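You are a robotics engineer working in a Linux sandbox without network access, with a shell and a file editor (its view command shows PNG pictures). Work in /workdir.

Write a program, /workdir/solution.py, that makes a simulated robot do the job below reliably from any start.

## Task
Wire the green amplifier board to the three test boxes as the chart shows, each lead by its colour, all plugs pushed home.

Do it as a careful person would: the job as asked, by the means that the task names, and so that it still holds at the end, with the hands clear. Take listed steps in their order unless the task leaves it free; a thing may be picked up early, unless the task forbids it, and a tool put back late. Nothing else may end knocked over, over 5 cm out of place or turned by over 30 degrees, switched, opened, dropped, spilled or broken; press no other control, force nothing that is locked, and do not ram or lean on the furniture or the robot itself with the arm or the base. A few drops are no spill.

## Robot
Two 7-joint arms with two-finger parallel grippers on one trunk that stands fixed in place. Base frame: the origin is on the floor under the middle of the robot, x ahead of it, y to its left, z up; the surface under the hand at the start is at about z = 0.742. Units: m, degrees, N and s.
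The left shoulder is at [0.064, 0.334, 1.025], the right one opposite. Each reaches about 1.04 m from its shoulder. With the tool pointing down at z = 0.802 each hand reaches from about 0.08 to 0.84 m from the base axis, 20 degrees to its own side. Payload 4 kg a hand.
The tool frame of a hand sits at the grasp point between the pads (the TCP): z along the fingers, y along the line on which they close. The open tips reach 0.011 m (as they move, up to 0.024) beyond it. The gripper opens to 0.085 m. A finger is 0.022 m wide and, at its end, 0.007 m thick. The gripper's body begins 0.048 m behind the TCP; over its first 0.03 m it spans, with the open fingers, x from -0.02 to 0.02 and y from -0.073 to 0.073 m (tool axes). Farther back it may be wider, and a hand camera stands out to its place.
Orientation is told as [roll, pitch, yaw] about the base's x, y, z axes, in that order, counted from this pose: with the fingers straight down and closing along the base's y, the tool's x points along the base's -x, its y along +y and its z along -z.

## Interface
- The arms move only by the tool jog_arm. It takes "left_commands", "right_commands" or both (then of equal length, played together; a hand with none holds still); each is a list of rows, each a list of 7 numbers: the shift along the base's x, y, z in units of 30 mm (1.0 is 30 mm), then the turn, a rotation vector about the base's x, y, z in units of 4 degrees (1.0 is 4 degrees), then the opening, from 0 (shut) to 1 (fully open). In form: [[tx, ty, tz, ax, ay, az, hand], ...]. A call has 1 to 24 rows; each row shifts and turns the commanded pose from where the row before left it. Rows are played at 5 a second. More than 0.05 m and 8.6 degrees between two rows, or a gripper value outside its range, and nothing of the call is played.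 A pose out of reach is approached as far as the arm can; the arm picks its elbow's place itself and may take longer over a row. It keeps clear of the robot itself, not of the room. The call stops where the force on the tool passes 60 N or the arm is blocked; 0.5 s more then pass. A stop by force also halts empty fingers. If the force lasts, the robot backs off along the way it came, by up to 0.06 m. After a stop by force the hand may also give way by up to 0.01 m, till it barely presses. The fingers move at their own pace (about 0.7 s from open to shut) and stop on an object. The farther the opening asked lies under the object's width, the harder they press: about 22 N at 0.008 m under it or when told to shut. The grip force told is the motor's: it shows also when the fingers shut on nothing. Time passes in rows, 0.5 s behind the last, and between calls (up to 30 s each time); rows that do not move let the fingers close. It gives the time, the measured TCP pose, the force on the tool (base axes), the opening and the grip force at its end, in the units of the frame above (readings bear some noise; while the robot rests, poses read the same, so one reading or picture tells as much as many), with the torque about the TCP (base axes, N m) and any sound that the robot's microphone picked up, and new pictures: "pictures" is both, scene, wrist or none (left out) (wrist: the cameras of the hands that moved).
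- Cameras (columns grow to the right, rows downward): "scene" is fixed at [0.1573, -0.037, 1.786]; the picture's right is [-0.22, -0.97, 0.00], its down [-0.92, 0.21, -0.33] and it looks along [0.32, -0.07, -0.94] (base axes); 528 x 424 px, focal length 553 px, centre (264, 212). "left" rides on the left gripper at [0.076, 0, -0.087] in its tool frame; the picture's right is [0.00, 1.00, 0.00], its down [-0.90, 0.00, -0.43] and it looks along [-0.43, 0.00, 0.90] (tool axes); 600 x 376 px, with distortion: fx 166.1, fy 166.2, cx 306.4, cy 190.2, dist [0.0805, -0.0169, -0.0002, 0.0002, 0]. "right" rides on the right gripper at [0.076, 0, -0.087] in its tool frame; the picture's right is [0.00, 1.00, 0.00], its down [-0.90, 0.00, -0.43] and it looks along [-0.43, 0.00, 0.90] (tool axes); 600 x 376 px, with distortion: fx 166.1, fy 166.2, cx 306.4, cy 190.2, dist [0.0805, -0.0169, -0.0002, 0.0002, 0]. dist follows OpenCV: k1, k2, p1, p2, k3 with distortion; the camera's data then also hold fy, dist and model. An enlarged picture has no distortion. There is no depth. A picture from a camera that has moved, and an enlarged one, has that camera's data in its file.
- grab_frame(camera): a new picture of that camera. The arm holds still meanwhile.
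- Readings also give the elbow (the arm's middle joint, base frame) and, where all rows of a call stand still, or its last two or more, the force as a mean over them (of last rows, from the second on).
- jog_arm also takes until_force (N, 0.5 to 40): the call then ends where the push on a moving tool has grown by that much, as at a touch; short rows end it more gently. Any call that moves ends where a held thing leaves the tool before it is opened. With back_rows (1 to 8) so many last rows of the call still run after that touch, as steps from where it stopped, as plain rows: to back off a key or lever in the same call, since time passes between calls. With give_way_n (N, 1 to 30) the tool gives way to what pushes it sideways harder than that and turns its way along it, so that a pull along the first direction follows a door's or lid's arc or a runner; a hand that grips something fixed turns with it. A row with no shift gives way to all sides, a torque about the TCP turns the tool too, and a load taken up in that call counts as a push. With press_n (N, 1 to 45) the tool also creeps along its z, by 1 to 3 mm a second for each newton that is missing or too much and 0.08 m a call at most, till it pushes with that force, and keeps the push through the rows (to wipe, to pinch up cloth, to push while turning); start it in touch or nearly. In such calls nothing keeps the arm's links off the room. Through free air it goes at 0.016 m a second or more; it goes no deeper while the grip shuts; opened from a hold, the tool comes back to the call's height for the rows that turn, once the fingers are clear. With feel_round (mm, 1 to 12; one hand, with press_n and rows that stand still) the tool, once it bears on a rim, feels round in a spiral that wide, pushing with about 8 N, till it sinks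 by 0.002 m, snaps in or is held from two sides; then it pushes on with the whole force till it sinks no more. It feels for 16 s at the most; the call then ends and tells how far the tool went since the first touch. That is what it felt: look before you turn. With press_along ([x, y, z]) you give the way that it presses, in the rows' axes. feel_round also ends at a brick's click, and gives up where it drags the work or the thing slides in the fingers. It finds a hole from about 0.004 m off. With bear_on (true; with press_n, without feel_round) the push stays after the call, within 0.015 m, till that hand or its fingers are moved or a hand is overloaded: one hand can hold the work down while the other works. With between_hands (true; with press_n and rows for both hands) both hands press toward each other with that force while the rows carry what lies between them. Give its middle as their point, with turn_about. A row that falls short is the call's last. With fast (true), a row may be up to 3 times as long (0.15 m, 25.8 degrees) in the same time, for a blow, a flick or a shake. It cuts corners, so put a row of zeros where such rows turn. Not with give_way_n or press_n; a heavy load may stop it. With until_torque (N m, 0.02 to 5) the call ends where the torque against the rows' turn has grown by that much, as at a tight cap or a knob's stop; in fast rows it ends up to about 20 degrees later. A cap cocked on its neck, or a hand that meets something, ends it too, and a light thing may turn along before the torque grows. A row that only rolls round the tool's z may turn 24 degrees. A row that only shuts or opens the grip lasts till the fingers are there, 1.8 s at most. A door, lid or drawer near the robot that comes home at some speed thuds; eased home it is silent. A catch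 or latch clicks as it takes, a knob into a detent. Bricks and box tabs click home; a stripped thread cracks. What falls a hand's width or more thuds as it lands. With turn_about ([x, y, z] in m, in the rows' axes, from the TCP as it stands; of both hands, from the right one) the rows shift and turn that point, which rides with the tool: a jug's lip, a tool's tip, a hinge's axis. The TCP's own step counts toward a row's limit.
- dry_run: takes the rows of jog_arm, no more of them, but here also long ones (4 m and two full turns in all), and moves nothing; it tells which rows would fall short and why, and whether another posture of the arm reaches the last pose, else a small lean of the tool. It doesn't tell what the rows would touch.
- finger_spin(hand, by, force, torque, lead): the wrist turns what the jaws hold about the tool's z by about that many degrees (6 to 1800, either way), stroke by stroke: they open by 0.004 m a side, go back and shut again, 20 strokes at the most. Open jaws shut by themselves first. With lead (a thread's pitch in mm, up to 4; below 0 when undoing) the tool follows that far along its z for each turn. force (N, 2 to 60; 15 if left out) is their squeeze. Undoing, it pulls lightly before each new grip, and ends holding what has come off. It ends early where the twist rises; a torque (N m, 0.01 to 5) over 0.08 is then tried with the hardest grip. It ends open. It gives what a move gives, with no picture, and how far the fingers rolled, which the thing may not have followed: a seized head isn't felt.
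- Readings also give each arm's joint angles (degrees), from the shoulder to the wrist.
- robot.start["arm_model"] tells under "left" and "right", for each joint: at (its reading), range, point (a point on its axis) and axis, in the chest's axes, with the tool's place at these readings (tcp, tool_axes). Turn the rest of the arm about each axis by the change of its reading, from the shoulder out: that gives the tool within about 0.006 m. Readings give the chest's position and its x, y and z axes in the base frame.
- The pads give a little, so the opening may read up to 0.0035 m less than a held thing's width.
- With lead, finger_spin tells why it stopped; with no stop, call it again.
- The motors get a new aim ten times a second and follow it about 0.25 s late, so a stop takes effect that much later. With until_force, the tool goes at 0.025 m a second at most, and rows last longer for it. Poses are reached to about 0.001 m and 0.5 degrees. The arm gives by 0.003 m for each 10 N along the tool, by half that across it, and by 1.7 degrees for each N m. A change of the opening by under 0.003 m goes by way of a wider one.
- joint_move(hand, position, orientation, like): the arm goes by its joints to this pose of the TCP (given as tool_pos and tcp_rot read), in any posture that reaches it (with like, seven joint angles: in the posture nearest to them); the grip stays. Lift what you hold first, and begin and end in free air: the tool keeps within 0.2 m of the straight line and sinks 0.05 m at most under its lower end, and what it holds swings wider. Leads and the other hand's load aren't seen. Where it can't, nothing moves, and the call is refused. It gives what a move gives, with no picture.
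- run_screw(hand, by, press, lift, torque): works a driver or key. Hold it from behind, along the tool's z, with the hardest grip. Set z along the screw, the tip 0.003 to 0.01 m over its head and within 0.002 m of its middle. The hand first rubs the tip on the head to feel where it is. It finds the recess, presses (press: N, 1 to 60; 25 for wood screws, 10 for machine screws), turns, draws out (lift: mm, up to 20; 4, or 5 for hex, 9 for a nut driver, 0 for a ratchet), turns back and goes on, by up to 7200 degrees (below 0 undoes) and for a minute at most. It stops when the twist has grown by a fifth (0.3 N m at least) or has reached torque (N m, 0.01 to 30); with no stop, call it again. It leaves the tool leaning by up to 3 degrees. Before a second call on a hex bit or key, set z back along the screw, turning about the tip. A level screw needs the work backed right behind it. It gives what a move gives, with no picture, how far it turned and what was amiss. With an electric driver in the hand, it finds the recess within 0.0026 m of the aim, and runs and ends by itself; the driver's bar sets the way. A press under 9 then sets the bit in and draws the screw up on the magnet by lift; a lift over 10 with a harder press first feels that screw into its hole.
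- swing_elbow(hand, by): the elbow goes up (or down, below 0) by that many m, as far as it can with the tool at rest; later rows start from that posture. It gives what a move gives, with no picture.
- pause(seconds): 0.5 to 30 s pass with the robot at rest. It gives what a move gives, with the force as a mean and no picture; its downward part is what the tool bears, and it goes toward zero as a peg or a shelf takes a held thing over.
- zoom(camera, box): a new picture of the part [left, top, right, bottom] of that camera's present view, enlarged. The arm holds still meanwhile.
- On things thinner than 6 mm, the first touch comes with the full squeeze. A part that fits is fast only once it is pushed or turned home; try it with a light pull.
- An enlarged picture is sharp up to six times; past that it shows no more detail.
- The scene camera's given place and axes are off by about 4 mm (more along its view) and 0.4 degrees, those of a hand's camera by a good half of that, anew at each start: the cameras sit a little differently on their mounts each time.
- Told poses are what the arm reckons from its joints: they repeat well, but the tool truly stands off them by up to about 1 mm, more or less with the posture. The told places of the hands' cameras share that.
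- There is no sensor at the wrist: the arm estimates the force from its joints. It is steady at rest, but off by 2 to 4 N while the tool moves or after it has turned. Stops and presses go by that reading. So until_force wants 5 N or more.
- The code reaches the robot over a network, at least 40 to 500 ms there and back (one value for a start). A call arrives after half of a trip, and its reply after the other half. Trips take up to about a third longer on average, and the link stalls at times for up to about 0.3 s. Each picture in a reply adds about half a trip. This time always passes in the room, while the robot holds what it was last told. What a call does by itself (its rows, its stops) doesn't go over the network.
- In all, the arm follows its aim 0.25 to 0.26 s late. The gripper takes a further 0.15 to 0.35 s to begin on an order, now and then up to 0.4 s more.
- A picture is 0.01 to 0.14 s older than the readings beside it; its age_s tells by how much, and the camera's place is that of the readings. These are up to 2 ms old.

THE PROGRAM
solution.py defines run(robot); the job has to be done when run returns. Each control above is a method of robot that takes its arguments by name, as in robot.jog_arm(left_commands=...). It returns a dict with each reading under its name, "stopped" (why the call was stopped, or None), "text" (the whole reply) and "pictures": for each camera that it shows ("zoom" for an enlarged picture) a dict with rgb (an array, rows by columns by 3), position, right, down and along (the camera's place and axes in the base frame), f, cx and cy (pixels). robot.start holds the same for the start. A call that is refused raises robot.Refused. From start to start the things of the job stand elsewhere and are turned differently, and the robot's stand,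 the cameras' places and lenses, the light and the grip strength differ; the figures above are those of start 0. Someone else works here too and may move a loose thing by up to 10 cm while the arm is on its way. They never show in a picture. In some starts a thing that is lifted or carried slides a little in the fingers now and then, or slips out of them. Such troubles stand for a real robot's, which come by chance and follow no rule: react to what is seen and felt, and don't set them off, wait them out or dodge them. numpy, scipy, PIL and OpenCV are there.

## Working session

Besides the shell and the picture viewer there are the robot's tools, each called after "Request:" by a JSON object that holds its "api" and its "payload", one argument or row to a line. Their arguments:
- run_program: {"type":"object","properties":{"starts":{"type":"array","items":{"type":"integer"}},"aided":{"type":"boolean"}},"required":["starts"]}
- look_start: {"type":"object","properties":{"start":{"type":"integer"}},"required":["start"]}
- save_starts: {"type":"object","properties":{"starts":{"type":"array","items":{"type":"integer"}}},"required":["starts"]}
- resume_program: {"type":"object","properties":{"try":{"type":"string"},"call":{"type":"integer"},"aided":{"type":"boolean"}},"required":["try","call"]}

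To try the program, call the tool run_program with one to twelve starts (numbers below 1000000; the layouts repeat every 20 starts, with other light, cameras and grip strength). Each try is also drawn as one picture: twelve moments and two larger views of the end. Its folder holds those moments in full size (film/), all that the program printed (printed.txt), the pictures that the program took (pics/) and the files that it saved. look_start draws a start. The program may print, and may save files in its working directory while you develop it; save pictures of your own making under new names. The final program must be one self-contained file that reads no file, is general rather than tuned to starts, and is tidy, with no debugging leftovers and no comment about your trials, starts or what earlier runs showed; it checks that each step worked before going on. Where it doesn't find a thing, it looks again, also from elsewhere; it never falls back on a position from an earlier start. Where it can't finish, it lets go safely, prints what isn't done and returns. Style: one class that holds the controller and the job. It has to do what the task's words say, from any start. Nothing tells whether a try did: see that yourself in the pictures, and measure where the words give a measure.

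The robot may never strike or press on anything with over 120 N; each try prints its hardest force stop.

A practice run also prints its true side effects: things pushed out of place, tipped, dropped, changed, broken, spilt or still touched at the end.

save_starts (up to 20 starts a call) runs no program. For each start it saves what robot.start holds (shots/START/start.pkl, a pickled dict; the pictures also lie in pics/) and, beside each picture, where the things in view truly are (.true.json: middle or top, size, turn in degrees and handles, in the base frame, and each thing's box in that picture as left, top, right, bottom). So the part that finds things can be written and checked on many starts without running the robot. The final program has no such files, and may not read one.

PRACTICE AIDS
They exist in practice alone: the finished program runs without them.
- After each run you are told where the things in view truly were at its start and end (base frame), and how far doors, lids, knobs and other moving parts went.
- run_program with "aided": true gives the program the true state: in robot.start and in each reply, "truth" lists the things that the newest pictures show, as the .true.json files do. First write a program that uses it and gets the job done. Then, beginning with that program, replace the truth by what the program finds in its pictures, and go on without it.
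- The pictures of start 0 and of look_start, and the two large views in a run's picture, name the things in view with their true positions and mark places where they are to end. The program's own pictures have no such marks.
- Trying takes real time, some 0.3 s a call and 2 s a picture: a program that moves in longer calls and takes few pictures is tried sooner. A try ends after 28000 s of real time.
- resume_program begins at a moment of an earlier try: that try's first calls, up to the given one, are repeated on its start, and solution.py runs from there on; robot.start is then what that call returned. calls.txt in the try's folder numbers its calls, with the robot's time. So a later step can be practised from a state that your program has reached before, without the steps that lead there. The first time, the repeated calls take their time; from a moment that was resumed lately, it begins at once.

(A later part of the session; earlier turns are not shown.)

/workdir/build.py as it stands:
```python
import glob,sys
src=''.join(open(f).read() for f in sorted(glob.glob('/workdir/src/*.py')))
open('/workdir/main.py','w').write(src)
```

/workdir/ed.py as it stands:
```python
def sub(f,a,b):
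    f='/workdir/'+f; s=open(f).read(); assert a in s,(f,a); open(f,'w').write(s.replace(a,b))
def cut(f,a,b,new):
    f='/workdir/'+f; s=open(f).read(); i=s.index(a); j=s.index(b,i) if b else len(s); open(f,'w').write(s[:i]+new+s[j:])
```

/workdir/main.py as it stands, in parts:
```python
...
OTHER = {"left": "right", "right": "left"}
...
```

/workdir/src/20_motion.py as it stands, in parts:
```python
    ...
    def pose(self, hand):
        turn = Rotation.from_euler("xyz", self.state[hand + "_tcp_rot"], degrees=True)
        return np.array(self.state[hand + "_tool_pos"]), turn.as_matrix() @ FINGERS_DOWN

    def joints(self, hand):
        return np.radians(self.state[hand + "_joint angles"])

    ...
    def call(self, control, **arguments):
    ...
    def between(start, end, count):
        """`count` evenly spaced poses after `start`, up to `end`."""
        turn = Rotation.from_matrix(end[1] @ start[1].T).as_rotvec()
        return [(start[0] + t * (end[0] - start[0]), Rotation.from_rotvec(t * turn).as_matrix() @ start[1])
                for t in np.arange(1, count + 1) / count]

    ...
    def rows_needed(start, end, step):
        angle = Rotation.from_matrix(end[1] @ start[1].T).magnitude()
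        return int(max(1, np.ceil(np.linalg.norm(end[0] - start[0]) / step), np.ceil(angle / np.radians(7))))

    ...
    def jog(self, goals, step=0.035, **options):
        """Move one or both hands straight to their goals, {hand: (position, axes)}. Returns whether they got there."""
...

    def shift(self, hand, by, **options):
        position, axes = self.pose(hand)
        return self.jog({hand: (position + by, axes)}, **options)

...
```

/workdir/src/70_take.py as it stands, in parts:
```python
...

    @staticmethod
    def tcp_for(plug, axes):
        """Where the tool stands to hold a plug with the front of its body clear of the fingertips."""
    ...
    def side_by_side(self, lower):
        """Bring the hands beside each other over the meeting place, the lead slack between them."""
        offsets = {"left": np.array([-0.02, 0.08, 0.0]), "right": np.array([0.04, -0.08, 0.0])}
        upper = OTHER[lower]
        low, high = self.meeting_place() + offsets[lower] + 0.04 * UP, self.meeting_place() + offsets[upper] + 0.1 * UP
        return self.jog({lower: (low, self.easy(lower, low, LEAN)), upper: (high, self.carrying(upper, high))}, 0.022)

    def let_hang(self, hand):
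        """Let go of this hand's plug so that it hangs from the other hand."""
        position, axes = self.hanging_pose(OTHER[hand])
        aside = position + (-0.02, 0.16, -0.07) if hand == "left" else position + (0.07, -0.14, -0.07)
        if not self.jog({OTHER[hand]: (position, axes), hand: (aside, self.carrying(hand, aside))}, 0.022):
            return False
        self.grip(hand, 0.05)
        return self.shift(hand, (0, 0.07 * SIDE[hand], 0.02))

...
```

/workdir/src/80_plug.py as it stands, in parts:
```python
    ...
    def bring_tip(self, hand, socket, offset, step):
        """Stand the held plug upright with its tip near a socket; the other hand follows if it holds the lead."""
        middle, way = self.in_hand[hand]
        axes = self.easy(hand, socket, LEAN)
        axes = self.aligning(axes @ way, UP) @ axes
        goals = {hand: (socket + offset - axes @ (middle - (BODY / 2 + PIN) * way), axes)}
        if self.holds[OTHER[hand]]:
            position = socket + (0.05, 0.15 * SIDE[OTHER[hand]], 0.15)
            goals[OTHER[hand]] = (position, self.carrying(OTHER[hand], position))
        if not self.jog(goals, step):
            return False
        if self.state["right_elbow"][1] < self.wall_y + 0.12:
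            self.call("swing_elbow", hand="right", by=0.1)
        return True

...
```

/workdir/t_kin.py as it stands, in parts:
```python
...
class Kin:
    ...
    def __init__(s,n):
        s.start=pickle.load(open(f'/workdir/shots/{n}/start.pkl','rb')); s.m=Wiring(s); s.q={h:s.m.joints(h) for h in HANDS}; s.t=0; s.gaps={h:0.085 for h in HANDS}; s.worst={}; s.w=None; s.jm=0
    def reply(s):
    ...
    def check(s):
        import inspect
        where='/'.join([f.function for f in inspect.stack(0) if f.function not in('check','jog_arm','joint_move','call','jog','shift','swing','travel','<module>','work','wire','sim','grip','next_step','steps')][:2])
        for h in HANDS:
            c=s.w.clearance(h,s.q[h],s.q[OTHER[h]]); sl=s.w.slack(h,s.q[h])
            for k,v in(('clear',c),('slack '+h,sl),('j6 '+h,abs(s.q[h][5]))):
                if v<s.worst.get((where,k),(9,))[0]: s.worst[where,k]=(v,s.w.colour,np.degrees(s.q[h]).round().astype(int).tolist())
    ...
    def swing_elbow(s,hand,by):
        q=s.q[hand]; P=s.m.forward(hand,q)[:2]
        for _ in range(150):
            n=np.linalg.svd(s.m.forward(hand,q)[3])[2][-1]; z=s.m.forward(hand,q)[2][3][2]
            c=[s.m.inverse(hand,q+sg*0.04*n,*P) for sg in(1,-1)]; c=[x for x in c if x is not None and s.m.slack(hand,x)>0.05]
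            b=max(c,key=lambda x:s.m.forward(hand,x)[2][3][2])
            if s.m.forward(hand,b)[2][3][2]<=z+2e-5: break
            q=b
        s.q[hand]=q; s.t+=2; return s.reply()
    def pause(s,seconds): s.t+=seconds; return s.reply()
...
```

```bash
cd /workdir && export OMP_NUM_THREADS=1 && cat > /tmp/e1.py <<'EOF'
import sys; sys.path.insert(0,'/workdir')
from ed import *
sub('src/20_motion.py','''    def shift(self''','''    def carry(self, goals, step):
        """Like jog, for long moves with a lead in the hands: in stages, with the elbows kept high and off the wall."""
        count = max(self.rows_needed(self.pose(hand), goals[hand], step) for hand in goals)
        stages = {hand: self.between(self.pose(hand), goals[hand], count // 10 + 1) for hand in goals}
        for poses in zip(*stages.values()):
            for hand in goals:
                if count > 5 and abs(self.joints(hand)[2]) > 0.4:
                    self.call("swing_elbow", hand=hand, by=0.2)
            if not self.jog(dict(zip(goals, poses)), step):
                return False
        return True

    def shift(self''')
sub('src/70_take.py','return self.jog({lower:','return self.carry({lower:')
sub('src/70_take.py','if not self.jog({OTHER[hand]: (position, axes), hand','if not self.carry({OTHER[hand]: (position, axes), hand')
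cut('src/80_plug.py','        if not self.jog(goals, step):','    @staticmethod\n    def meet','''        return self.carry(goals, step)

''')
sub('t_kin.py',"'sim','grip',","'sim','carry','grip',")
sub('t_kin.py',"s.q[hand]=q; s.t+=2;","s.q[hand]=q; s.jm+=100; s.t+=2;")
EOF
python3 /tmp/e1.py && python3 build.py && (python3 t_kin.py 0 2 14 1 8 9 12 > /tmp/k1.txt 2>&1 &) ; python3 t_kin.py 3 5 7 13 17 18 19 > /tmp/k2.txt 2>&1; sleep 12; cat /tmp/k1.txt /tmp/k2.txt | grep -v "survey\|   take (\|All six" | cut -c1-170 | head -100
```

```text
== 0 [ 0.45 -0.17] t 868 joint moves 1309 last white {'left': None, 'right': None} cpu 11
    bring_tip/aim clear -0.089 white [-57, 50, -63, 129, -68, -13, -54]
    brush_cables_off/plug_in clear -0.102 white [-58, 53, -67, 131, -65, -17, -57]
    enter/plug_in clear -0.105 white [-58, 54, -65, 130, -64, -17, -56]
    press_home/plug_in clear -0.115 white [-58, 57, -65, 130, -62, -19, -57]
    plug_in clear -0.115 white [-58, 57, -65, 130, -62, -19, -57]
== 2 [ 0.45 -0.07] t 817 joint moves 908 last white {'left': None, 'right': None} cpu 9
    bring_tip/aim clear -0.015 black [-16, 52, -52, 114, -61, -3, -61]
    brush_cables_off/plug_in clear -0.031 black [-19, 54, -56, 116, -60, -6, -61]
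    enter/plug_in clear -0.026 black [-17, 56, -55, 115, -60, -6, -60]
    press_home/plug_in clear -0.032 black [-18, 58, -56, 115, -58, -8, -60]
    plug_in clear -0.037 black [-21, 51, -53, 117, -61, -2, -60]
    rise/park clear -0.003 white [-26, 27, -20, 131, -91, 30, -33]
== 14 [ 0.648 -0.072] t 825 joint moves 1607 last white {'left': None, 'right': None} cpu 9
    bring_tip/aim clear -0.052 white [-24, 53, -36, 94, -35, 11, -94]
    brush_cables_off/plug_in clear -0.062 white [-25, 53, -38, 96, -35, 10, -93]
    enter/plug_in clear -0.058 white [-24, 55, -37, 94, -35, 10, -93]
    press_home/plug_in clear -0.062 white [-24, 56, -38, 94, -35, 9, -92]
    plug_in clear -0.072 white [-28, 52, -39, 98, -35, 11, -92]
    rise/park clear -0.057 white [-28, 46, -37, 98, -35, 16, -95]
    park/plug_in clear -0.02 white [-25, 35, -30, 98, -34, 26, -103]
== 1 [ 0.6  -0.12] t 905 joint moves 1810 last white {'left': None, 'right': None} cpu 9
    lift_high/pick clear 0.006 white [5, 24, 29, 64, -17, 87, -102]
    bring_tip/aim clear -0.057 white [-35, 52, -44, 105, -39, 4, -86]
    bring_tip/aim slack left 0.061 black [77, 41, 47, 95, 171, -25, -37]
    brush_cables_off/plug_in clear -0.069 white [-37, 52, -46, 107, -38, 3, -86]
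    enter/plug_in clear -0.065 white [-35, 54, -45, 106, -38, 2, -86]
    press_home/plug_in clear -0.071 white [-36, 55, -46, 106, -38, 1, -85]
    plug_in clear -0.075 white [-39, 51, -46, 109, -38, 4, -85]
    rise/park clear -0.052 white [-39, 43, -44, 108, -40, 11, -88]
    rise/park slack left 0.076 black [80, 49, 45, 80, 171, -31, -38]
    park/plug_in clear 0.007 white [-35, 31, -35, 107, -39, 23, -97]
    park/plug_in slack left 0.076 black [80, 49, 45, 80, 171, -31, -38]
== 8 [ 0.45 -0.17] t 819 joint moves 811 last white {'left': None, 'right': None} cpu 7
    take_lying/pick clear 0.005 white [-22, 18, 0, 116, -3, 40, -52]
    take_hanging clear 0.009 blue [22, 27, -11, 88, -1, 55, 146]
    bring_tip/aim clear -0.061 blue [-51, 48, -60, 129, -60, -10, -62]
    brush_cables_off/plug_in clear -0.073 blue [-53, 50, -61, 130, -59, -11, -62]
    enter/plug_in clear -0.077 blue [-51, 52, -61, 129, -58, -13, -63]
    press_home/plug_in clear -0.087 blue [-51, 55, -62, 129, -56, -16, -63]
    plug_in clear -0.087 blue [-51, 55, -62, 129, -56, -16, -63]
== 9 [ 0.548 -0.068] t 806 joint moves 808 last white {'left': None, 'right': None} cpu 9
    bring_tip/aim clear -0.11 white [-35, 52, -50, 113, -79, -1, -44]
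    brush_cables_off/plug_in clear -0.146 white [-39, 58, -60, 114, -75, -11, -45]
    enter/plug_in clear -0.136 white [-37, 57, -56, 113, -73, -7, -46]
    press_home/plug_in clear -0.148 white [-38, 60, -58, 113, -70, -10, -47]
    plug_in clear -0.148 white [-38, 60, -58, 113, -70, -10, -47]
    rise/park clear -0.038 white [-29, 36, -31, 115, -73, 19, -57]
== 12 [ 0.546 -0.17 ] t 814 joint moves 1308 last white {'left': None, 'right': None} cpu 9
== 3 [ 0.6  -0.17] t 867 joint moves 1908 last white {'left': None, 'right': None} cpu 11
    bring_tip/aim clear -0.03 white [-40, 51, -44, 106, -38, 4, -87]
    bring_tip/aim slack left 0.078 black [77, 44, 45, 88, 171, -28, -36]
    brush_cables_off/plug_in clear -0.041 white [-42, 52, -46, 108, -37, 3, -86]
    enter/plug_in clear -0.039 white [-41, 54, -45, 106, -37, 2, -86]
    press_home/plug_in clear -0.045 white [-41, 55, -46, 107, -37, 1, -86]
    plug_in clear -0.046 white [-45, 51, -47, 109, -37, 4, -86]
    rise/park clear -0.02 white [-45, 43, -44, 109, -39, 11, -89]
    rise/park slack left 0.089 black [79, 52, 44, 71, 170, -35, -38]
    park/plug_in slack left 0.089 black [79, 52, 44, 71, 170, -35, -38]
== 5 [ 0.55 -0.07] t 919 joint moves 1214 last white {'left': None, 'right': None} cpu 10
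    take_hanging slack left 0.117 green [34, 14, 0, 138, 137, 16, -3]
    side_by_side/take_hanging clear 0.01 black [52, 31, 6, 102, 50, 63, 70]
    bring_tip/aim clear -0.08 blue [-29, 51, -47, 111, -63, 1, -61]
    bring_tip/aim slack left 0.07 green [77, 34, 51, 106, 171, -22, -34]
    brush_cables_off/plug_in clear -0.098 blue [-32, 53, -50, 112, -62, -2, -60]
    enter/plug_in clear -0.095 blue [-31, 55, -50, 111, -62, -2, -59]
    press_home/plug_in clear -0.105 blue [-32, 57, -52, 111, -61, -5, -59]
    plug_in clear -0.105 blue [-32, 57, -52, 111, -61, -5, -59]
    rise/park clear -0.049 blue [-29, 39, -38, 113, -63, 14, -65]
    rise/park slack left 0.088 green [84, 37, 49, 101, 170, -25, -35]
    park/plug_in slack left 0.088 green [84, 37, 49, 101, 170, -25, -35]
== 7 [ 0.55 -0.17] t 855 joint moves 1309 last white {'left': None, 'right': None} cpu 9
    lift_high/pick clear 0.007 white [-10, 21, 15, 71, -8, 85, -122]
    side_by_side/take_hanging slack left 0.119 yellow [38, 22, 5, 105, -5, 28, 168]
    bring_tip/aim clear -0.059 white [-47, 52, -51, 115, -44, -2, -78]
    brush_cables_off/plug_in clear -0.07 white [-49, 52, -53, 117, -43, -3, -78]
    enter/plug_in clear -0.069 white [-47, 54, -52, 116, -43, -5, -78]
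    press_home/plug_in clear -0.076 white [-48, 56, -53, 116, -42, -6, -77]
    plug_in clear -0.076 white [-48, 56, -53, 116, -42, -6, -77]
    rise/park clear -0.036 white [-52, 41, -50, 118, -45, 7, -80]
== 13 [ 0.55 -0.08] t 839 joint moves 1109 last white {'left': None, 'right': None} cpu 8
== 17 [ 0.596 -0.072] t 862 joint moves 1308 last white {'left': None, 'right': None} cpu 8
    brush_cables_off/plug_in clear 0.01 white [-14, 44, -23, 98, -31, 19, -104]
    plug_in clear 0.006 white [-16, 41, -24, 100, -32, 19, -104]
== 18 [ 0.656 -0.066] t 901 joint moves 1410 last white {'left': None, 'right': None} cpu 11
    take_lying/pick clear 0.006 white [1, 38, 10, 82, -7, 54, -37]
== 19 [ 0.596 -0.068] t 874 joint moves 910 last white {'left': None, 'right': None} cpu 9
    take_lying/pick clear 0.005 white [-5, 35, 0, 87, 0, 58, -41]
    lift_high/pick clear 0.007 yellow [-1, 5, 14, 82, -21, 85, -80]
    brush_cables_off/plug_in clear 0.006 white [-14, 44, -23, 98, -31, 19, -104]
    press_home/plug_in clear 0.007 white [-14, 46, -24, 98, -32, 15, -104]
    plug_in clear 0.002 white [-16, 41, -24, 100, -31, 19, -104]
```

```bash
cd /workdir && export OMP_NUM_THREADS=1 && cat > /tmp/e1.py <<'EOF'
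import sys; sys.path.insert(0,'/workdir')
from ed import *
cut('src/20_motion.py','    def carry(self','    def shift(self','''    def carry(self, goals, step):
        """Like jog, for moves with a lead in the hands: in stages, between which the right elbow is kept off the wall."""
        count = max(self.rows_needed(self.pose(hand), goals[hand], step) for hand in goals) // 8 + 1
        for poses in zip(*(self.between(self.pose(hand), goals[hand], count) for hand in goals)):
            if not self.jog(dict(zip(goals, poses)), step):
                return False
            if self.state["right_elbow"][1] < self.wall_y + 0.12 and self.joints("right")[2] < -0.15:
                self.call("swing_elbow", hand="right", by=0.1)
        return True

''')
EOF
python3 /tmp/e1.py && python3 build.py && (python3 t_kin.py 0 2 14 1 8 9 12 > /tmp/k1.txt 2>&1 &) ; python3 t_kin.py 3 5 7 13 17 18 19 > /tmp/k2.txt 2>&1; sleep 12; cat /tmp/k1.txt /tmp/k2.txt | grep -v "survey\|   take (\|All six" | cut -c1-170 | head -100
```

```text
== 0 [ 0.45 -0.17] t 865 joint moves 112 last white {'left': None, 'right': None} cpu 10
    press_home/plug_in clear -0.002 green [-37, 47, -53, 125, -79, -8, -47]
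    plug_in clear -0.034 green [-45, 46, -63, 126, -105, -13, -20]
    rise/park clear -0.065 green [-53, 47, -76, 124, -116, -24, -11]
    park/plug_in clear -0.075 green [-56, 47, -83, 122, -122, -30, -7]
== 2 [ 0.45 -0.07] t 815 joint moves 409 last white {'left': None, 'right': None} cpu 9
== 14 [ 0.648 -0.072] t 811 joint moves 111 last white {'left': None, 'right': None} cpu 9
== 1 [ 0.6  -0.12] t 885 joint moves 113 last white {'left': None, 'right': None} cpu 9
    take_lying/pick clear 0.006 white [-12, 36, -2, 84, 2, 60, -34]
    lift_high/pick clear 0.009 yellow [-11, 9, 10, 80, -22, 87, -66]
== 8 [ 0.45 -0.17] t 832 joint moves 210 last white {'left': None, 'right': None} cpu 8
    take_hanging clear 0.007 blue [32, 18, -8, 99, 13, 43, 129]
    bring_tip/aim clear 0.009 red [-29, 56, -62, 120, -64, -10, -54]
    bring_tip/aim slack right 0.06 red [-21, 47, -46, 121, 49, -7, -172]
    brush_cables_off/plug_in slack right 0.053 red [-21, 48, -46, 120, 50, -7, -172]
    enter/plug_in slack right 0.056 red [-20, 47, -44, 121, 49, -8, -172]
    press_home/plug_in slack right 0.081 red [-18, 48, -40, 121, 48, -12, -170]
    plug_in slack right 0.05 red [-27, 47, -49, 123, 52, -6, -172]
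    rise/park clear 0.0 red [-36, 47, -63, 122, 53, 5, -174]
    rise/park slack right 0.009 red [-36, 47, -63, 122, 53, 5, -174]
    park/plug_in clear -0.021 red [-41, 47, -72, 120, 51, 13, -174]
    park/plug_in slack right 0.012 red [-41, 47, -72, 120, 51, 13, -174]
== 9 [ 0.548 -0.068] t 814 joint moves 313 last white {'left': None, 'right': None} cpu 8
== 12 [ 0.546 -0.17 ] t 801 joint moves 10 last white {'left': None, 'right': None} cpu 8
    take_lying/pick clear 0.006 white [-15, 28, 4, 100, -3, 47, -59]
== 3 [ 0.6  -0.17] t 838 joint moves 107 last white {'left': None, 'right': None} cpu 9
== 5 [ 0.55 -0.07] t 921 joint moves 615 last white {'left': None, 'right': None} cpu 10
    take_hanging slack left 0.117 green [34, 14, 0, 138, 137, 16, -3]
== 7 [ 0.55 -0.17] t 837 joint moves 8 last white {'left': None, 'right': None} cpu 9
    lift_high/pick clear 0.007 white [-10, 21, 14, 71, -7, 85, -122]
== 13 [ 0.55 -0.08] t 835 joint moves 211 last white {'left': None, 'right': None} cpu 8
== 17 [ 0.596 -0.072] t 853 joint moves 211 last white {'left': None, 'right': None} cpu 8
    take_lying/pick clear 0.01 white [4, 35, 14, 87, -9, 60, -63]
== 18 [ 0.656 -0.066] t 888 joint moves 111 last white {'left': None, 'right': None} cpu 9
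== 19 [ 0.596 -0.068] t 874 joint moves 411 last white {'left': None, 'right': None} cpu 8
    pick clear 0.007 white [-14, 46, -11, 92, 12, 43, -9]
    take_lying/pick clear 0.005 white [-7, 35, -3, 87, 2, 58, -43]
    lift_high/pick clear 0.007 yellow [-7, 5, 6, 82, -20, 84, -81]
```

```bash
cd /workdir && grep -n "jog_arm r\|swing_elbow\|joint_move r\|>>" runs/012_start2/log.txt | sed -e 's/F \[[^]]*\]//' | cut -c1-170 | sed -n 20,90p
```

```text
70:  [50] t106.0 jog_arm r [0.4585, -0.2752, 1.2418] [0.3, 25.1, -138.4]  gap 0.0118 q [-22, 0, -16, 76, -18, 87, 46] 
73:>> take_hanging [left red] [50]
74:  [51] t109.9 jog_arm r [0.5097, 0.0968, 1.2401] [0.2, 25.1, -99.5]  gap 0.0118 q [28, 38, -32, 24, 7, 100, 33] 
92:>> let_hang [right] [60]
93:  [61] t131.2 jog_arm r [0.5115, -0.0245, 1.0744] [-0.4, 25.0, -112.1]  gap 0.0118 q [2, 22, -33, 82, -4, 58, 38] 
95:  [62] t134.4 jog_arm r [0.4886, -0.0205, 1.0762] [0.1, 25.2, -110.9]  gap 0.0118 q [2, 20, -34, 86, -5, 57, 39] 
96:  [63] t136.1 jog_arm r [0.4887, -0.0205, 1.0762] [0.1, 25.2, -110.9]  gap 0.0496 q [2, 20, -34, 86, -5, 57, 39] 
97:  [64] t137.6 jog_arm r [0.4685, -0.1012, 1.0759] [0.2, 25.3, -110.9]  gap 0.0496 q [-12, 13, -35, 95, -13, 58, 53] 
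98:  [65] t147.5 joint_move r [0.4691, -0.1014, 1.0756] [0.0, -25.1, 63.0]  gap 0.0496 q [18, 9, 0, 97, -21, 58, -126] 
101:>> take_hanging [right red] [65]
103:  [68] t153.4 jog_arm r [0.5807, 0.0414, 1.0399] [0.0, -34.7, 80.1]  gap 0.0507 q [18, 33, -6, 73, -30, 58, -110] 
107:  [70] t157.1 jog_arm r [0.4824, 0.0779, 1.0055] [0.2, -35.3, 80.0]  gap 0.0507 q [24, 26, -9, 93, -33, 42, -110] 
112:  [72] t161.4 jog_arm r [0.5179, 0.0784, 0.9617] [15.4, -30.3, 71.7]  gap 0.0507 q [22, 39, -7, 77, -33, 58, -115] 
113:  [73] t163.3 jog_arm r [0.508, 0.1277, 0.96] [15.8, -30.4, 71.0]  gap 0.0507 q [27, 41, -7, 74, -33, 57, -120] 
114:  [74] t165.2 jog_arm r [0.5076, 0.1274, 0.9606] [15.8, -30.4, 71.0]  gap 0.0118 q [27, 40, -7, 74, -33, 57, -120] 
121:>> plug_in [right red [box 0]] [76]
123:  [77] t170.9 jog_arm r [0.5276, 0.0697, 0.9312] [-5.8, -39.0, 75.9]  gap 0.0118 q [18, 32, -17, 101, -44, 20, -98] 
128:  [79] t172.7 jog_arm r [0.5154, 0.033, 0.9073] [-5.6, -39.0, 75.8]  gap 0.0118 q [8, 34, -25, 108, -48, 15, -88] 
130:  [80] t174.7 jog_arm r [0.5153, 0.0316, 0.857] [-6.2, -39.1, 76.2]  gap 0.0118 q [1, 43, -36, 110, -50, 3, -80] 
136:  [82] t177.1 jog_arm r [0.514, 0.0325, 0.8493] [-6.2, -39.1, 76.2]  gap 0.0118 q [1, 44, -38, 111, -50, 1, -79] 
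137:  [83] t179.4 jog_arm r [0.5142, 0.0343, 0.8397] [-6.1, -39.4, 76.2]  gap 0.0118 q [-1, 47, -40, 111, -49, -1, -78] 
139:  [84] t181.8 jog_arm r [0.5142, 0.0342, 0.8336] [-6.5, -39.6, 76.5]  gap 0.0118 q [-2, 49, -42, 111, -48, -3, -77] 
147:  [85] t182.8 jog_arm r [0.5141, 0.0342, 0.8335] [-6.6, -39.7, 76.5]  gap 0.0118 q [-2, 49, -42, 111, -48, -4, -77] 
148:  [86] t184.7 jog_arm r [0.5143, 0.034, 0.8335] [-6.2, -39.7, 76.3]  gap 0.0237 q [-2, 49, -42, 111, -48, -3, -77] 
149:  [87] t186.3 jog_arm r [0.5009, 0.0028, 0.866] [-6.5, -39.3, 76.4]  gap 0.0237 q [-6, 42, -41, 115, -49, 2, -78] 
153:  [89] t188.6 jog_arm r [0.5011, 0.0031, 0.9668] [-6.2, -39.2, 76.2]  gap 0.0237 q [6, 24, -22, 109, -44, 24, -93] 
156:  [90] t191.6 jog_arm r [0.4388, -0.3104, 1.1697] [0.0, -15.2, 36.7]  gap 0.0237 q [-1, 0, 5, 86, -10, 83, -138] 
157:>> plug_in [left red [board 1]] [90]
191:>> pick [yellow 0] [103]
200:  [105] t224.5 jog_arm r [0.3121, -0.228, 0.9077] [0.0, 0.1, 56.1]  gap 0.0196 q [13, 8, -10, 128, 2, 44, -148] 
204:  [107] t234.1 jog_arm r [0.3232, -0.264, 0.8933] [0.1, -10.2, -157.3]  gap 0.0196 q [-10, 19, -32, 121, 12, 54, -7] 
205:  [108] t235.6 jog_arm r [0.3227, -0.2632, 0.822] [0.0, -10.2, -157.3]  gap 0.0196 q [-5, 28, -26, 126, 20, 40, -14] 
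209:  [110] t239.1 jog_arm r [0.3271, -0.263, 0.7882] [0.0, -10.2, -157.4]  gap 0.0196 q [-2, 33, -23, 127, 24, 34, -17] 
210:  [111] t240.8 jog_arm r [0.3278, -0.2625, 0.7696] [0.0, -9.7, -157.4]  gap 0.0196 q [0, 36, -20, 128, 26, 30, -19] 
211:  [112] t242.2 jog_arm r [0.3279, -0.2625, 0.7698] [0.1, -9.7, -157.4]  gap 0.0118 q [0, 36, -20, 128, 26, 30, -19] 
212:  [113] t244.0 jog_arm r [0.3281, -0.2619, 0.8304] [0.1, -9.7, -157.4]  gap 0.0118 q [-5, 27, -26, 125, 19, 41, -13] 
213:  [114] t247.0 jog_arm r [0.3285, -0.2628, 1.0895] [0.1, -9.7, -157.5]  gap 0.0118 q [-15, 4, -32, 96, 3, 90, 5] 
214:  [115] t249.0 jog_arm r [0.4494, -0.2619, 1.2419] [0.1, 25.1, -136.0]  gap 0.0118 q [-25, -1, -20, 77, -19, 87, 47] 
217:>> take_hanging [left yellow] [115]
218:  [116] t252.8 jog_arm r [0.5061, 0.0861, 1.2374] [-0.3, 25.1, -100.0]  gap 0.0118 q [24, 36, -36, 29, 8, 98, 32] 
236:>> let_hang [right] [125]
237:  [126] t272.2 jog_arm r [0.5078, 0.0794, 1.2295] [-0.2, 25.0, -100.8]  gap 0.0118 q [22, 35, -36, 33, 7, 95, 32] 
239:  [127] t275.6 jog_arm r [0.5009, 0.06, 1.1937] [-0.2, 25.0, -102.8]  gap 0.0118 q [15, 30, -37, 50, 4, 84, 32] 
240:  [128] t277.3 jog_arm r [0.5062, 0.0568, 1.1922] [-0.5, 24.9, -103.1]  gap 0.0496 q [15, 30, -37, 50, 4, 84, 33] 
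241:  [129] t279.4 jog_arm r [0.4576, -0.073, 1.0852] [-0.2, 25.0, -102.7]  gap 0.0507 q [-12, 16, -41, 90, -10, 62, 54] 
242:  [130] t289.6 joint_move r [0.4625, -0.0761, 1.0841] [-0.1, -25.0, 65.9]  gap 0.0503 q [19, 9, -2, 94, -20, 59, -128] 
245:>> take_hanging [right yellow] [130]
247:  [133] t298.4 jog_arm r [0.5806, 0.0409, 1.0407] [-0.1, -35.0, 80.3]  gap 0.0507 q [17, 33, -8, 73, -30, 57, -110] 
251:  [135] t301.2 jog_arm r [0.4992, 0.0959, 1.0186] [-0.1, -35.0, 80.3]  gap 0.0503 q [26, 28, -9, 86, -30, 46, -115] 
255:  [137] t303.3 jog_arm r [0.5649, 0.0638, 0.9897] [0.0, -35.0, 80.3]  gap 0.0503 q [20, 35, -8, 80, -32, 49, -108] 
259:  [139] t306.2 jog_arm r [0.4966, 0.0253, 1.0601] [0.1, -34.9, 80.2]  gap 0.0503 q [18, 21, -8, 88, -32, 54, -110] 
263:  [141] t309.2 jog_arm r [0.5773, 0.0824, 1.0203] [0.1, -34.9, 80.2]  gap 0.0507 q [22, 36, -7, 72, -30, 54, -113] 
270:>> take_hanging [right yellow] [142]
272:  [145] t315.3 jog_arm r [0.581, 0.041, 1.0396] [0.1, -34.9, 80.2]  gap 0.0503 q [18, 33, -7, 73, -30, 58, -110] 
276:  [147] t317.8 jog_arm r [0.4985, 0.0957, 1.0193] [0.2, -35.3, 80.1]  gap 0.0507 q [26, 27, -8, 87, -31, 46, -114] 
280:  [149] t320.1 jog_arm r [0.5642, 0.065, 0.9899] [0.0, -34.9, 80.2]  gap 0.0503 q [20, 35, -8, 80, -32, 49, -108] 
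284:  [151] t322.1 jog_arm r [0.4971, 0.0245, 1.0605] [-0.6, -35.0, 80.7]  gap 0.0503 q [17, 21, -10, 89, -31, 53, -110] 
288:  [153] t324.6 jog_arm r [0.5782, 0.0825, 1.0193] [0.5, -35.0, 80.0]  gap 0.0507 q [22, 36, -8, 72, -29, 54, -113] 
295:>> take_hanging [right yellow] [154]
297:  [157] t329.8 jog_arm r [0.5803, 0.0411, 1.0399] [-0.2, -35.3, 80.3]  gap 0.0503 q [17, 33, -8, 74, -30, 57, -110] 
301:  [159] t332.1 jog_arm r [0.4989, 0.0954, 1.0201] [0.0, -34.7, 80.2]  gap 0.0507 q [26, 28, -8, 86, -30, 46, -115] 
305:  [161] t335.1 jog_arm r [0.5646, 0.0641, 0.9903] [0.0, -35.2, 80.3]  gap 0.0507 q [19, 35, -9, 80, -32, 48, -108] 
309:  [163] t338.1 jog_arm r [0.4963, 0.0257, 1.0585] [0.1, -34.8, 80.2]  gap 0.0503 q [18, 21, -8, 89, -32, 54, -110] 
313:  [165] t341.1 jog_arm r [0.5782, 0.0807, 1.0211] [0.1, -34.8, 80.2]  gap 0.0507 q [22, 36, -7, 72, -29, 54, -113] 
320:>> take_hanging [right yellow] [166]
322:  [169] t347.0 jog_arm r [0.5803, 0.0414, 1.0391] [-0.1, -35.3, 80.4]  gap 0.0503 q [16, 33, -9, 74, -29, 57, -110] 
326:  [171] t349.2 jog_arm r [0.4989, 0.096, 1.0193] [-0.3, -35.0, 80.1]  gap 0.0503 q [25, 28, -10, 87, -29, 45, -116] 
330:  [173] t351.4 jog_arm r [0.5646, 0.0648, 0.99] [0.5, -34.7, 80.2]  gap 0.0507 q [19, 35, -9, 79, -30, 49, -109] 
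334:  [175] t353.8 jog_arm r [0.4966, 0.0241, 1.0609] [-0.3, -35.4, 80.4]  gap 0.0503 q [16, 21, -10, 89, -32, 53, -109] 
338:  [177] t356.9 jog_arm r [0.5778, 0.0829, 1.0195] [-0.2, -34.8, 80.5]  gap 0.0503 q [22, 36, -8, 72, -29, 54, -113] 
345:>> take_hanging [right yellow] [178]
```

```bash
cd /workdir && export OMP_NUM_THREADS=1 && cat > /tmp/e1.py <<'EOF'
import sys; sys.path.insert(0,'/workdir')
from ed import *
sub('src/20_motion.py','''self.state["right_elbow"][1] < self.wall_y + 0.12 and self.joints("right")[2] < -0.15:
                self.call("swing_elbow", hand="right", by=0.1)''','''"right" in goals and self.joints("right")[2] < -0.4:
                self.call("swing_elbow", hand="right", by=0.2)''')
EOF
python3 /tmp/e1.py && python3 build.py && (python3 t_kin.py 0 2 14 1 8 9 12 > /tmp/k1.txt 2>&1 &) ; python3 t_kin.py 3 5 7 13 17 18 19 > /tmp/k2.txt 2>&1; sleep 12; cat /tmp/k1.txt /tmp/k2.txt | grep -v "survey\|   take (\|All six" | cut -c1-170 | head -100
```

```text
== 0 [ 0.45 -0.17] t 815 joint moves 210 last white {'left': None, 'right': None} cpu 9
== 2 [ 0.45 -0.07] t 815 joint moves 409 last white {'left': None, 'right': None} cpu 9
== 14 [ 0.648 -0.072] t 818 joint moves 313 last white {'left': None, 'right': None} cpu 8
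== 1 [ 0.6  -0.12] t 883 joint moves 311 last white {'left': None, 'right': None} cpu 12
    take_lying/pick clear 0.006 white [-6, 36, 6, 85, -4, 60, -67]
    lift_high/pick clear 0.009 yellow [-17, 9, 3, 79, -21, 86, -67]
== 8 [ 0.45 -0.17] t 834 joint moves 408 last white {'left': None, 'right': None} cpu 9
    take_hanging clear 0.007 blue [32, 18, -8, 99, 13, 43, 129]
== 9 [ 0.548 -0.068] t 813 joint moves 313 last white {'left': None, 'right': None} cpu 8
== 12 [ 0.546 -0.17 ] t 801 joint moves 210 last white {'left': None, 'right': None} cpu 11
== 3 [ 0.6  -0.17] t 845 joint moves 310 last white {'left': None, 'right': None} cpu 13
== 5 [ 0.55 -0.07] t 926 joint moves 717 last white {'left': None, 'right': None} cpu 9
    take_hanging slack left 0.117 green [34, 14, 0, 138, 137, 16, -3]
    bring_tip/aim clear 0.01 white [-15, 39, -24, 107, -41, 15, -94]
== 7 [ 0.55 -0.17] t 839 joint moves 109 last white {'left': None, 'right': None} cpu 9
    lift_high/pick clear 0.008 white [-12, 21, 10, 71, -6, 85, -123]
== 13 [ 0.55 -0.08] t 835 joint moves 211 last white {'left': None, 'right': None} cpu 9
== 17 [ 0.596 -0.072] t 851 joint moves 111 last white {'left': None, 'right': None} cpu 9
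== 18 [ 0.656 -0.066] t 892 joint moves 212 last white {'left': None, 'right': None} cpu 9
    bring_tip/aim clear 0.006 blue [-12, 50, -25, 90, -51, 18, -84]
== 19 [ 0.596 -0.068] t 875 joint moves 312 last white {'left': None, 'right': None} cpu 12
    take_lying/pick clear 0.005 white [-5, 35, 1, 87, -1, 58, -41]
    lift_high/pick clear 0.007 yellow [-15, 6, -2, 82, -19, 84, -82]
```

Request:
{"api": "run_program", "payload": {
  "starts": [0,2,14,9],
  "aided": true
}}

```text
start 0: the program ran to its end; ended at 1369 s after 614 calls; force stops 1, the hardest at 60 N; side effects: none; picture: runs/017_start0/film.png
truly, at the start (base frame, m): red test lead middle [0.489, -0.364, 0.744]; red plug middle [0.397, -0.332, 0.747], turned 81.0 degrees; red plug middle [0.392, -0.368, 0.747], turned 81.0 degrees; black test lead middle [0.597, 0.175, 0.744]; black plug middle [0.502, 0.193, 0.747], turned 89.0 degrees; black plug middle [0.502, 0.157, 0.747], turned 89.0 degrees; yellow test lead middle [0.386, -0.329, 0.746]; yellow plug middle [0.29, -0.341, 0.747], turned 113.0 degrees; yellow plug middle [0.304, -0.375, 0.747], turned 113.0 degrees; green test lead middle [0.377, -0.055, 0.773]; green plug middle [0.298, -0.06, 0.747], turned 95.0 degrees; green plug middle [0.301, -0.096, 0.747], turned 95.0 degrees; blue test lead middle [0.42, 0.083, 0.744]; blue plug middle [0.327, 0.06, 0.747], turned 115.0 degrees; blue plug middle [0.342, 0.027, 0.747], turned 115.0 degrees; white test lead middle [0.514, -0.439, 0.744]
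truly, at the end (base frame, m): red test lead middle [0.519, -0.086, 0.825]; red plug middle [0.52, -0.059, 0.809], turned 69.0 degrees; red plug middle [0.45, -0.113, 0.789], turned 157.0 degrees; black test lead middle [0.514, -0.151, 0.816]; black plug middle [0.52, -0.097, 0.809], turned 55.0 degrees; black plug middle [0.45, -0.227, 0.789], turned 81.0 degrees; yellow test lead middle [0.461, -0.144, 0.823]; yellow plug middle [0.45, -0.075, 0.789], turned 161.0 degrees; yellow plug middle [0.52, -0.151, 0.809], turned 82.0 degrees; green test lead middle [0.505, -0.191, 0.82]; green plug middle [0.52, -0.189, 0.812], turned 117.0 degrees; green plug middle [0.45, -0.151, 0.789], turned -172.0 degrees; blue test lead middle [0.522, -0.19, 0.844]; blue plug middle [0.45, -0.189, 0.789], turned 74.0 degrees; blue plug middle [0.524, -0.253, 0.809], turned 17.0 degrees; white test lead middle [0.496, 0.076, 0.755]
red True 241.5; black True 412.5; yellow True 565.6; green True 736.0; blue True 890.8; white False 1368.4; Not done: the white lead

start 2: the program ran to its end; ended at 1894 s after 767 calls; force stops 0; side effects: none; picture: runs/017_start2/film.png
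truly, at the start (base frame, m): red test lead middle [0.539, -0.259, 0.744]; red plug middle [0.445, -0.238, 0.747], turned 88.0 degrees; red plug middle [0.444, -0.274, 0.747], turned 88.0 degrees; black test lead middle [0.525, 0.322, 0.744]; black plug middle [0.435, 0.288, 0.747], turned 121.0 degrees; black plug middle [0.453, 0.258, 0.747], turned 121.0 degrees; yellow test lead middle [0.391, -0.265, 0.744]; yellow plug middle [0.307, -0.232, 0.747], turned 112.0 degrees; yellow plug middle [0.32, -0.265, 0.747], turned 112.0 degrees; green test lead middle [0.579, 0.144, 0.744]; green plug middle [0.482, 0.144, 0.747], turned 100.0 degrees; green plug middle [0.489, 0.109, 0.747], turned 100.0 degrees; blue test lead middle [0.448, 0.15, 0.744]; blue plug middle [0.367, 0.154, 0.747], turned 74.0 degrees; blue plug middle [0.356, 0.119, 0.747], turned 74.0 degrees; white test lead middle [0.56, -0.442, 0.744]
truly, at the end (base frame, m): red test lead middle [0.566, 0.114, 0.754]; red plug middle [0.532, 0.098, 0.749], turned -38.0 degrees; red plug middle [0.523, 0.189, 0.748], turned -124.0 degrees; black test lead middle [0.519, -0.066, 0.827]; black plug middle [0.52, 0.003, 0.809], turned 74.0 degrees; black plug middle [0.45, -0.127, 0.79], turned 79.0 degrees; yellow test lead middle [0.49, -0.025, 0.832]; yellow plug middle [0.52, -0.051, 0.809], turned 102.0 degrees; yellow plug middle [0.45, 0.025, 0.789], turned 96.0 degrees; green test lead middle [0.515, -0.035, 0.852]; green plug middle [0.45, -0.051, 0.789], turned 75.0 degrees; green plug middle [0.52, -0.089, 0.809], turned 36.0 degrees; blue test lead middle [0.526, -0.1, 0.844]; blue plug middle [0.45, -0.089, 0.789], turned 34.0 degrees; blue plug middle [0.52, -0.143, 0.809], turned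 47.0 degrees; white test lead middle [0.56, -0.442, 0.744]
red False 1032.4; black True 1218.4; yellow True 1379.0; green True 1549.2; blue True 1707.8; white False 1893.7; Not done: the red lead, the white lead

start 14: the program ran to its end; ended at 1792 s after 715 calls; force stops 0; side effects: none; picture: runs/017_start14/film.png
truly, at the start (base frame, m): red test lead middle [0.617, -0.278, 0.749]; red plug middle [0.523, -0.26, 0.747], turned 91.0 degrees; red plug middle [0.523, -0.296, 0.747], turned 91.0 degrees; black test lead middle [0.742, 0.268, 0.744]; black plug middle [0.648, 0.291, 0.747], turned 87.0 degrees; black plug middle [0.646, 0.255, 0.747], turned 87.0 degrees; yellow test lead middle [0.69, -0.251, 0.744]; yellow plug middle [0.601, -0.288, 0.747], turned 124.0 degrees; yellow plug middle [0.621, -0.318, 0.747], turned 123.0 degrees; green test lead middle [0.628, 0.152, 0.744]; green plug middle [0.531, 0.145, 0.747], turned 108.0 degrees; green plug middle [0.542, 0.111, 0.747], turned 108.0 degrees; blue test lead middle [0.718, 0.202, 0.744]; blue plug middle [0.623, 0.217, 0.747], turned 91.0 degrees; blue plug middle [0.624, 0.181, 0.747], turned 91.0 degrees; white test lead middle [0.612, -0.37, 0.744]
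truly, at the end (base frame, m): red test lead middle [0.44, 0.188, 0.754]; red plug middle [0.473, 0.172, 0.747], turned 121.0 degrees; red plug middle [0.498, 0.176, 0.748], turned -55.0 degrees; black test lead middle [0.713, -0.06, 0.823]; black plug middle [0.72, 0.003, 0.809], turned 54.0 degrees; black plug middle [0.65, -0.127, 0.79], turned 95.0 degrees; yellow test lead middle [0.725, -0.007, 0.836]; yellow plug middle [0.72, -0.051, 0.809], turned 86.0 degrees; yellow plug middle [0.65, 0.025, 0.789], turned 91.0 degrees; green test lead middle [0.709, -0.032, 0.854]; green plug middle [0.65, -0.051, 0.789], turned 93.0 degrees; green plug middle [0.72, -0.089, 0.809], turned 26.0 degrees; blue test lead middle [0.717, -0.118, 0.83]; blue plug middle [0.72, -0.145, 0.809], turned 47.0 degrees; blue plug middle [0.65, -0.089, 0.789], turned 80.0 degrees; white test lead middle [0.44, 0.05, 0.691]
red False 476.9; black True 666.7; yellow True 1009.5; green True 1230.9; blue True 1408.6; white False 1792.1; Not done: the red lead, the white lead

start 9: the program did not end by itself; ended at 863 s after 373 calls; force stops 1, the hardest at 60 N; side effects: the physics blew up; rig yellow lead is still touched; picture: runs/017_start9/film.png
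truly, at the start (base frame, m): red test lead middle [0.544, -0.23, 0.744]; red plug middle [0.448, -0.217, 0.747], turned 93.0 degrees; red plug middle [0.45, -0.253, 0.747], turned 93.0 degrees; black test lead middle [0.579, 0.337, 0.744]; black plug middle [0.489, 0.303, 0.747], turned 121.0 degrees; black plug middle [0.508, 0.272, 0.747], turned 121.0 degrees; yellow test lead middle [0.68, -0.342, 0.745]; yellow plug middle [0.593, -0.297, 0.747], turned 74.0 degrees; yellow plug middle [0.594, -0.316, 0.748], turned 56.0 degrees; green test lead middle [0.479, 0.094, 0.744]; green plug middle [0.392, 0.135, 0.747], turned 75.0 degrees; green plug middle [0.383, 0.101, 0.747], turned 75.0 degrees; blue test lead middle [0.566, 0.093, 0.745]; blue plug middle [0.484, 0.139, 0.747], turned 65.0 degrees; blue plug middle [0.469, 0.106, 0.747], turned 65.0 degrees; white test lead middle [0.617, -0.382, 0.747]
red False 594.2; black True 789.8;
```

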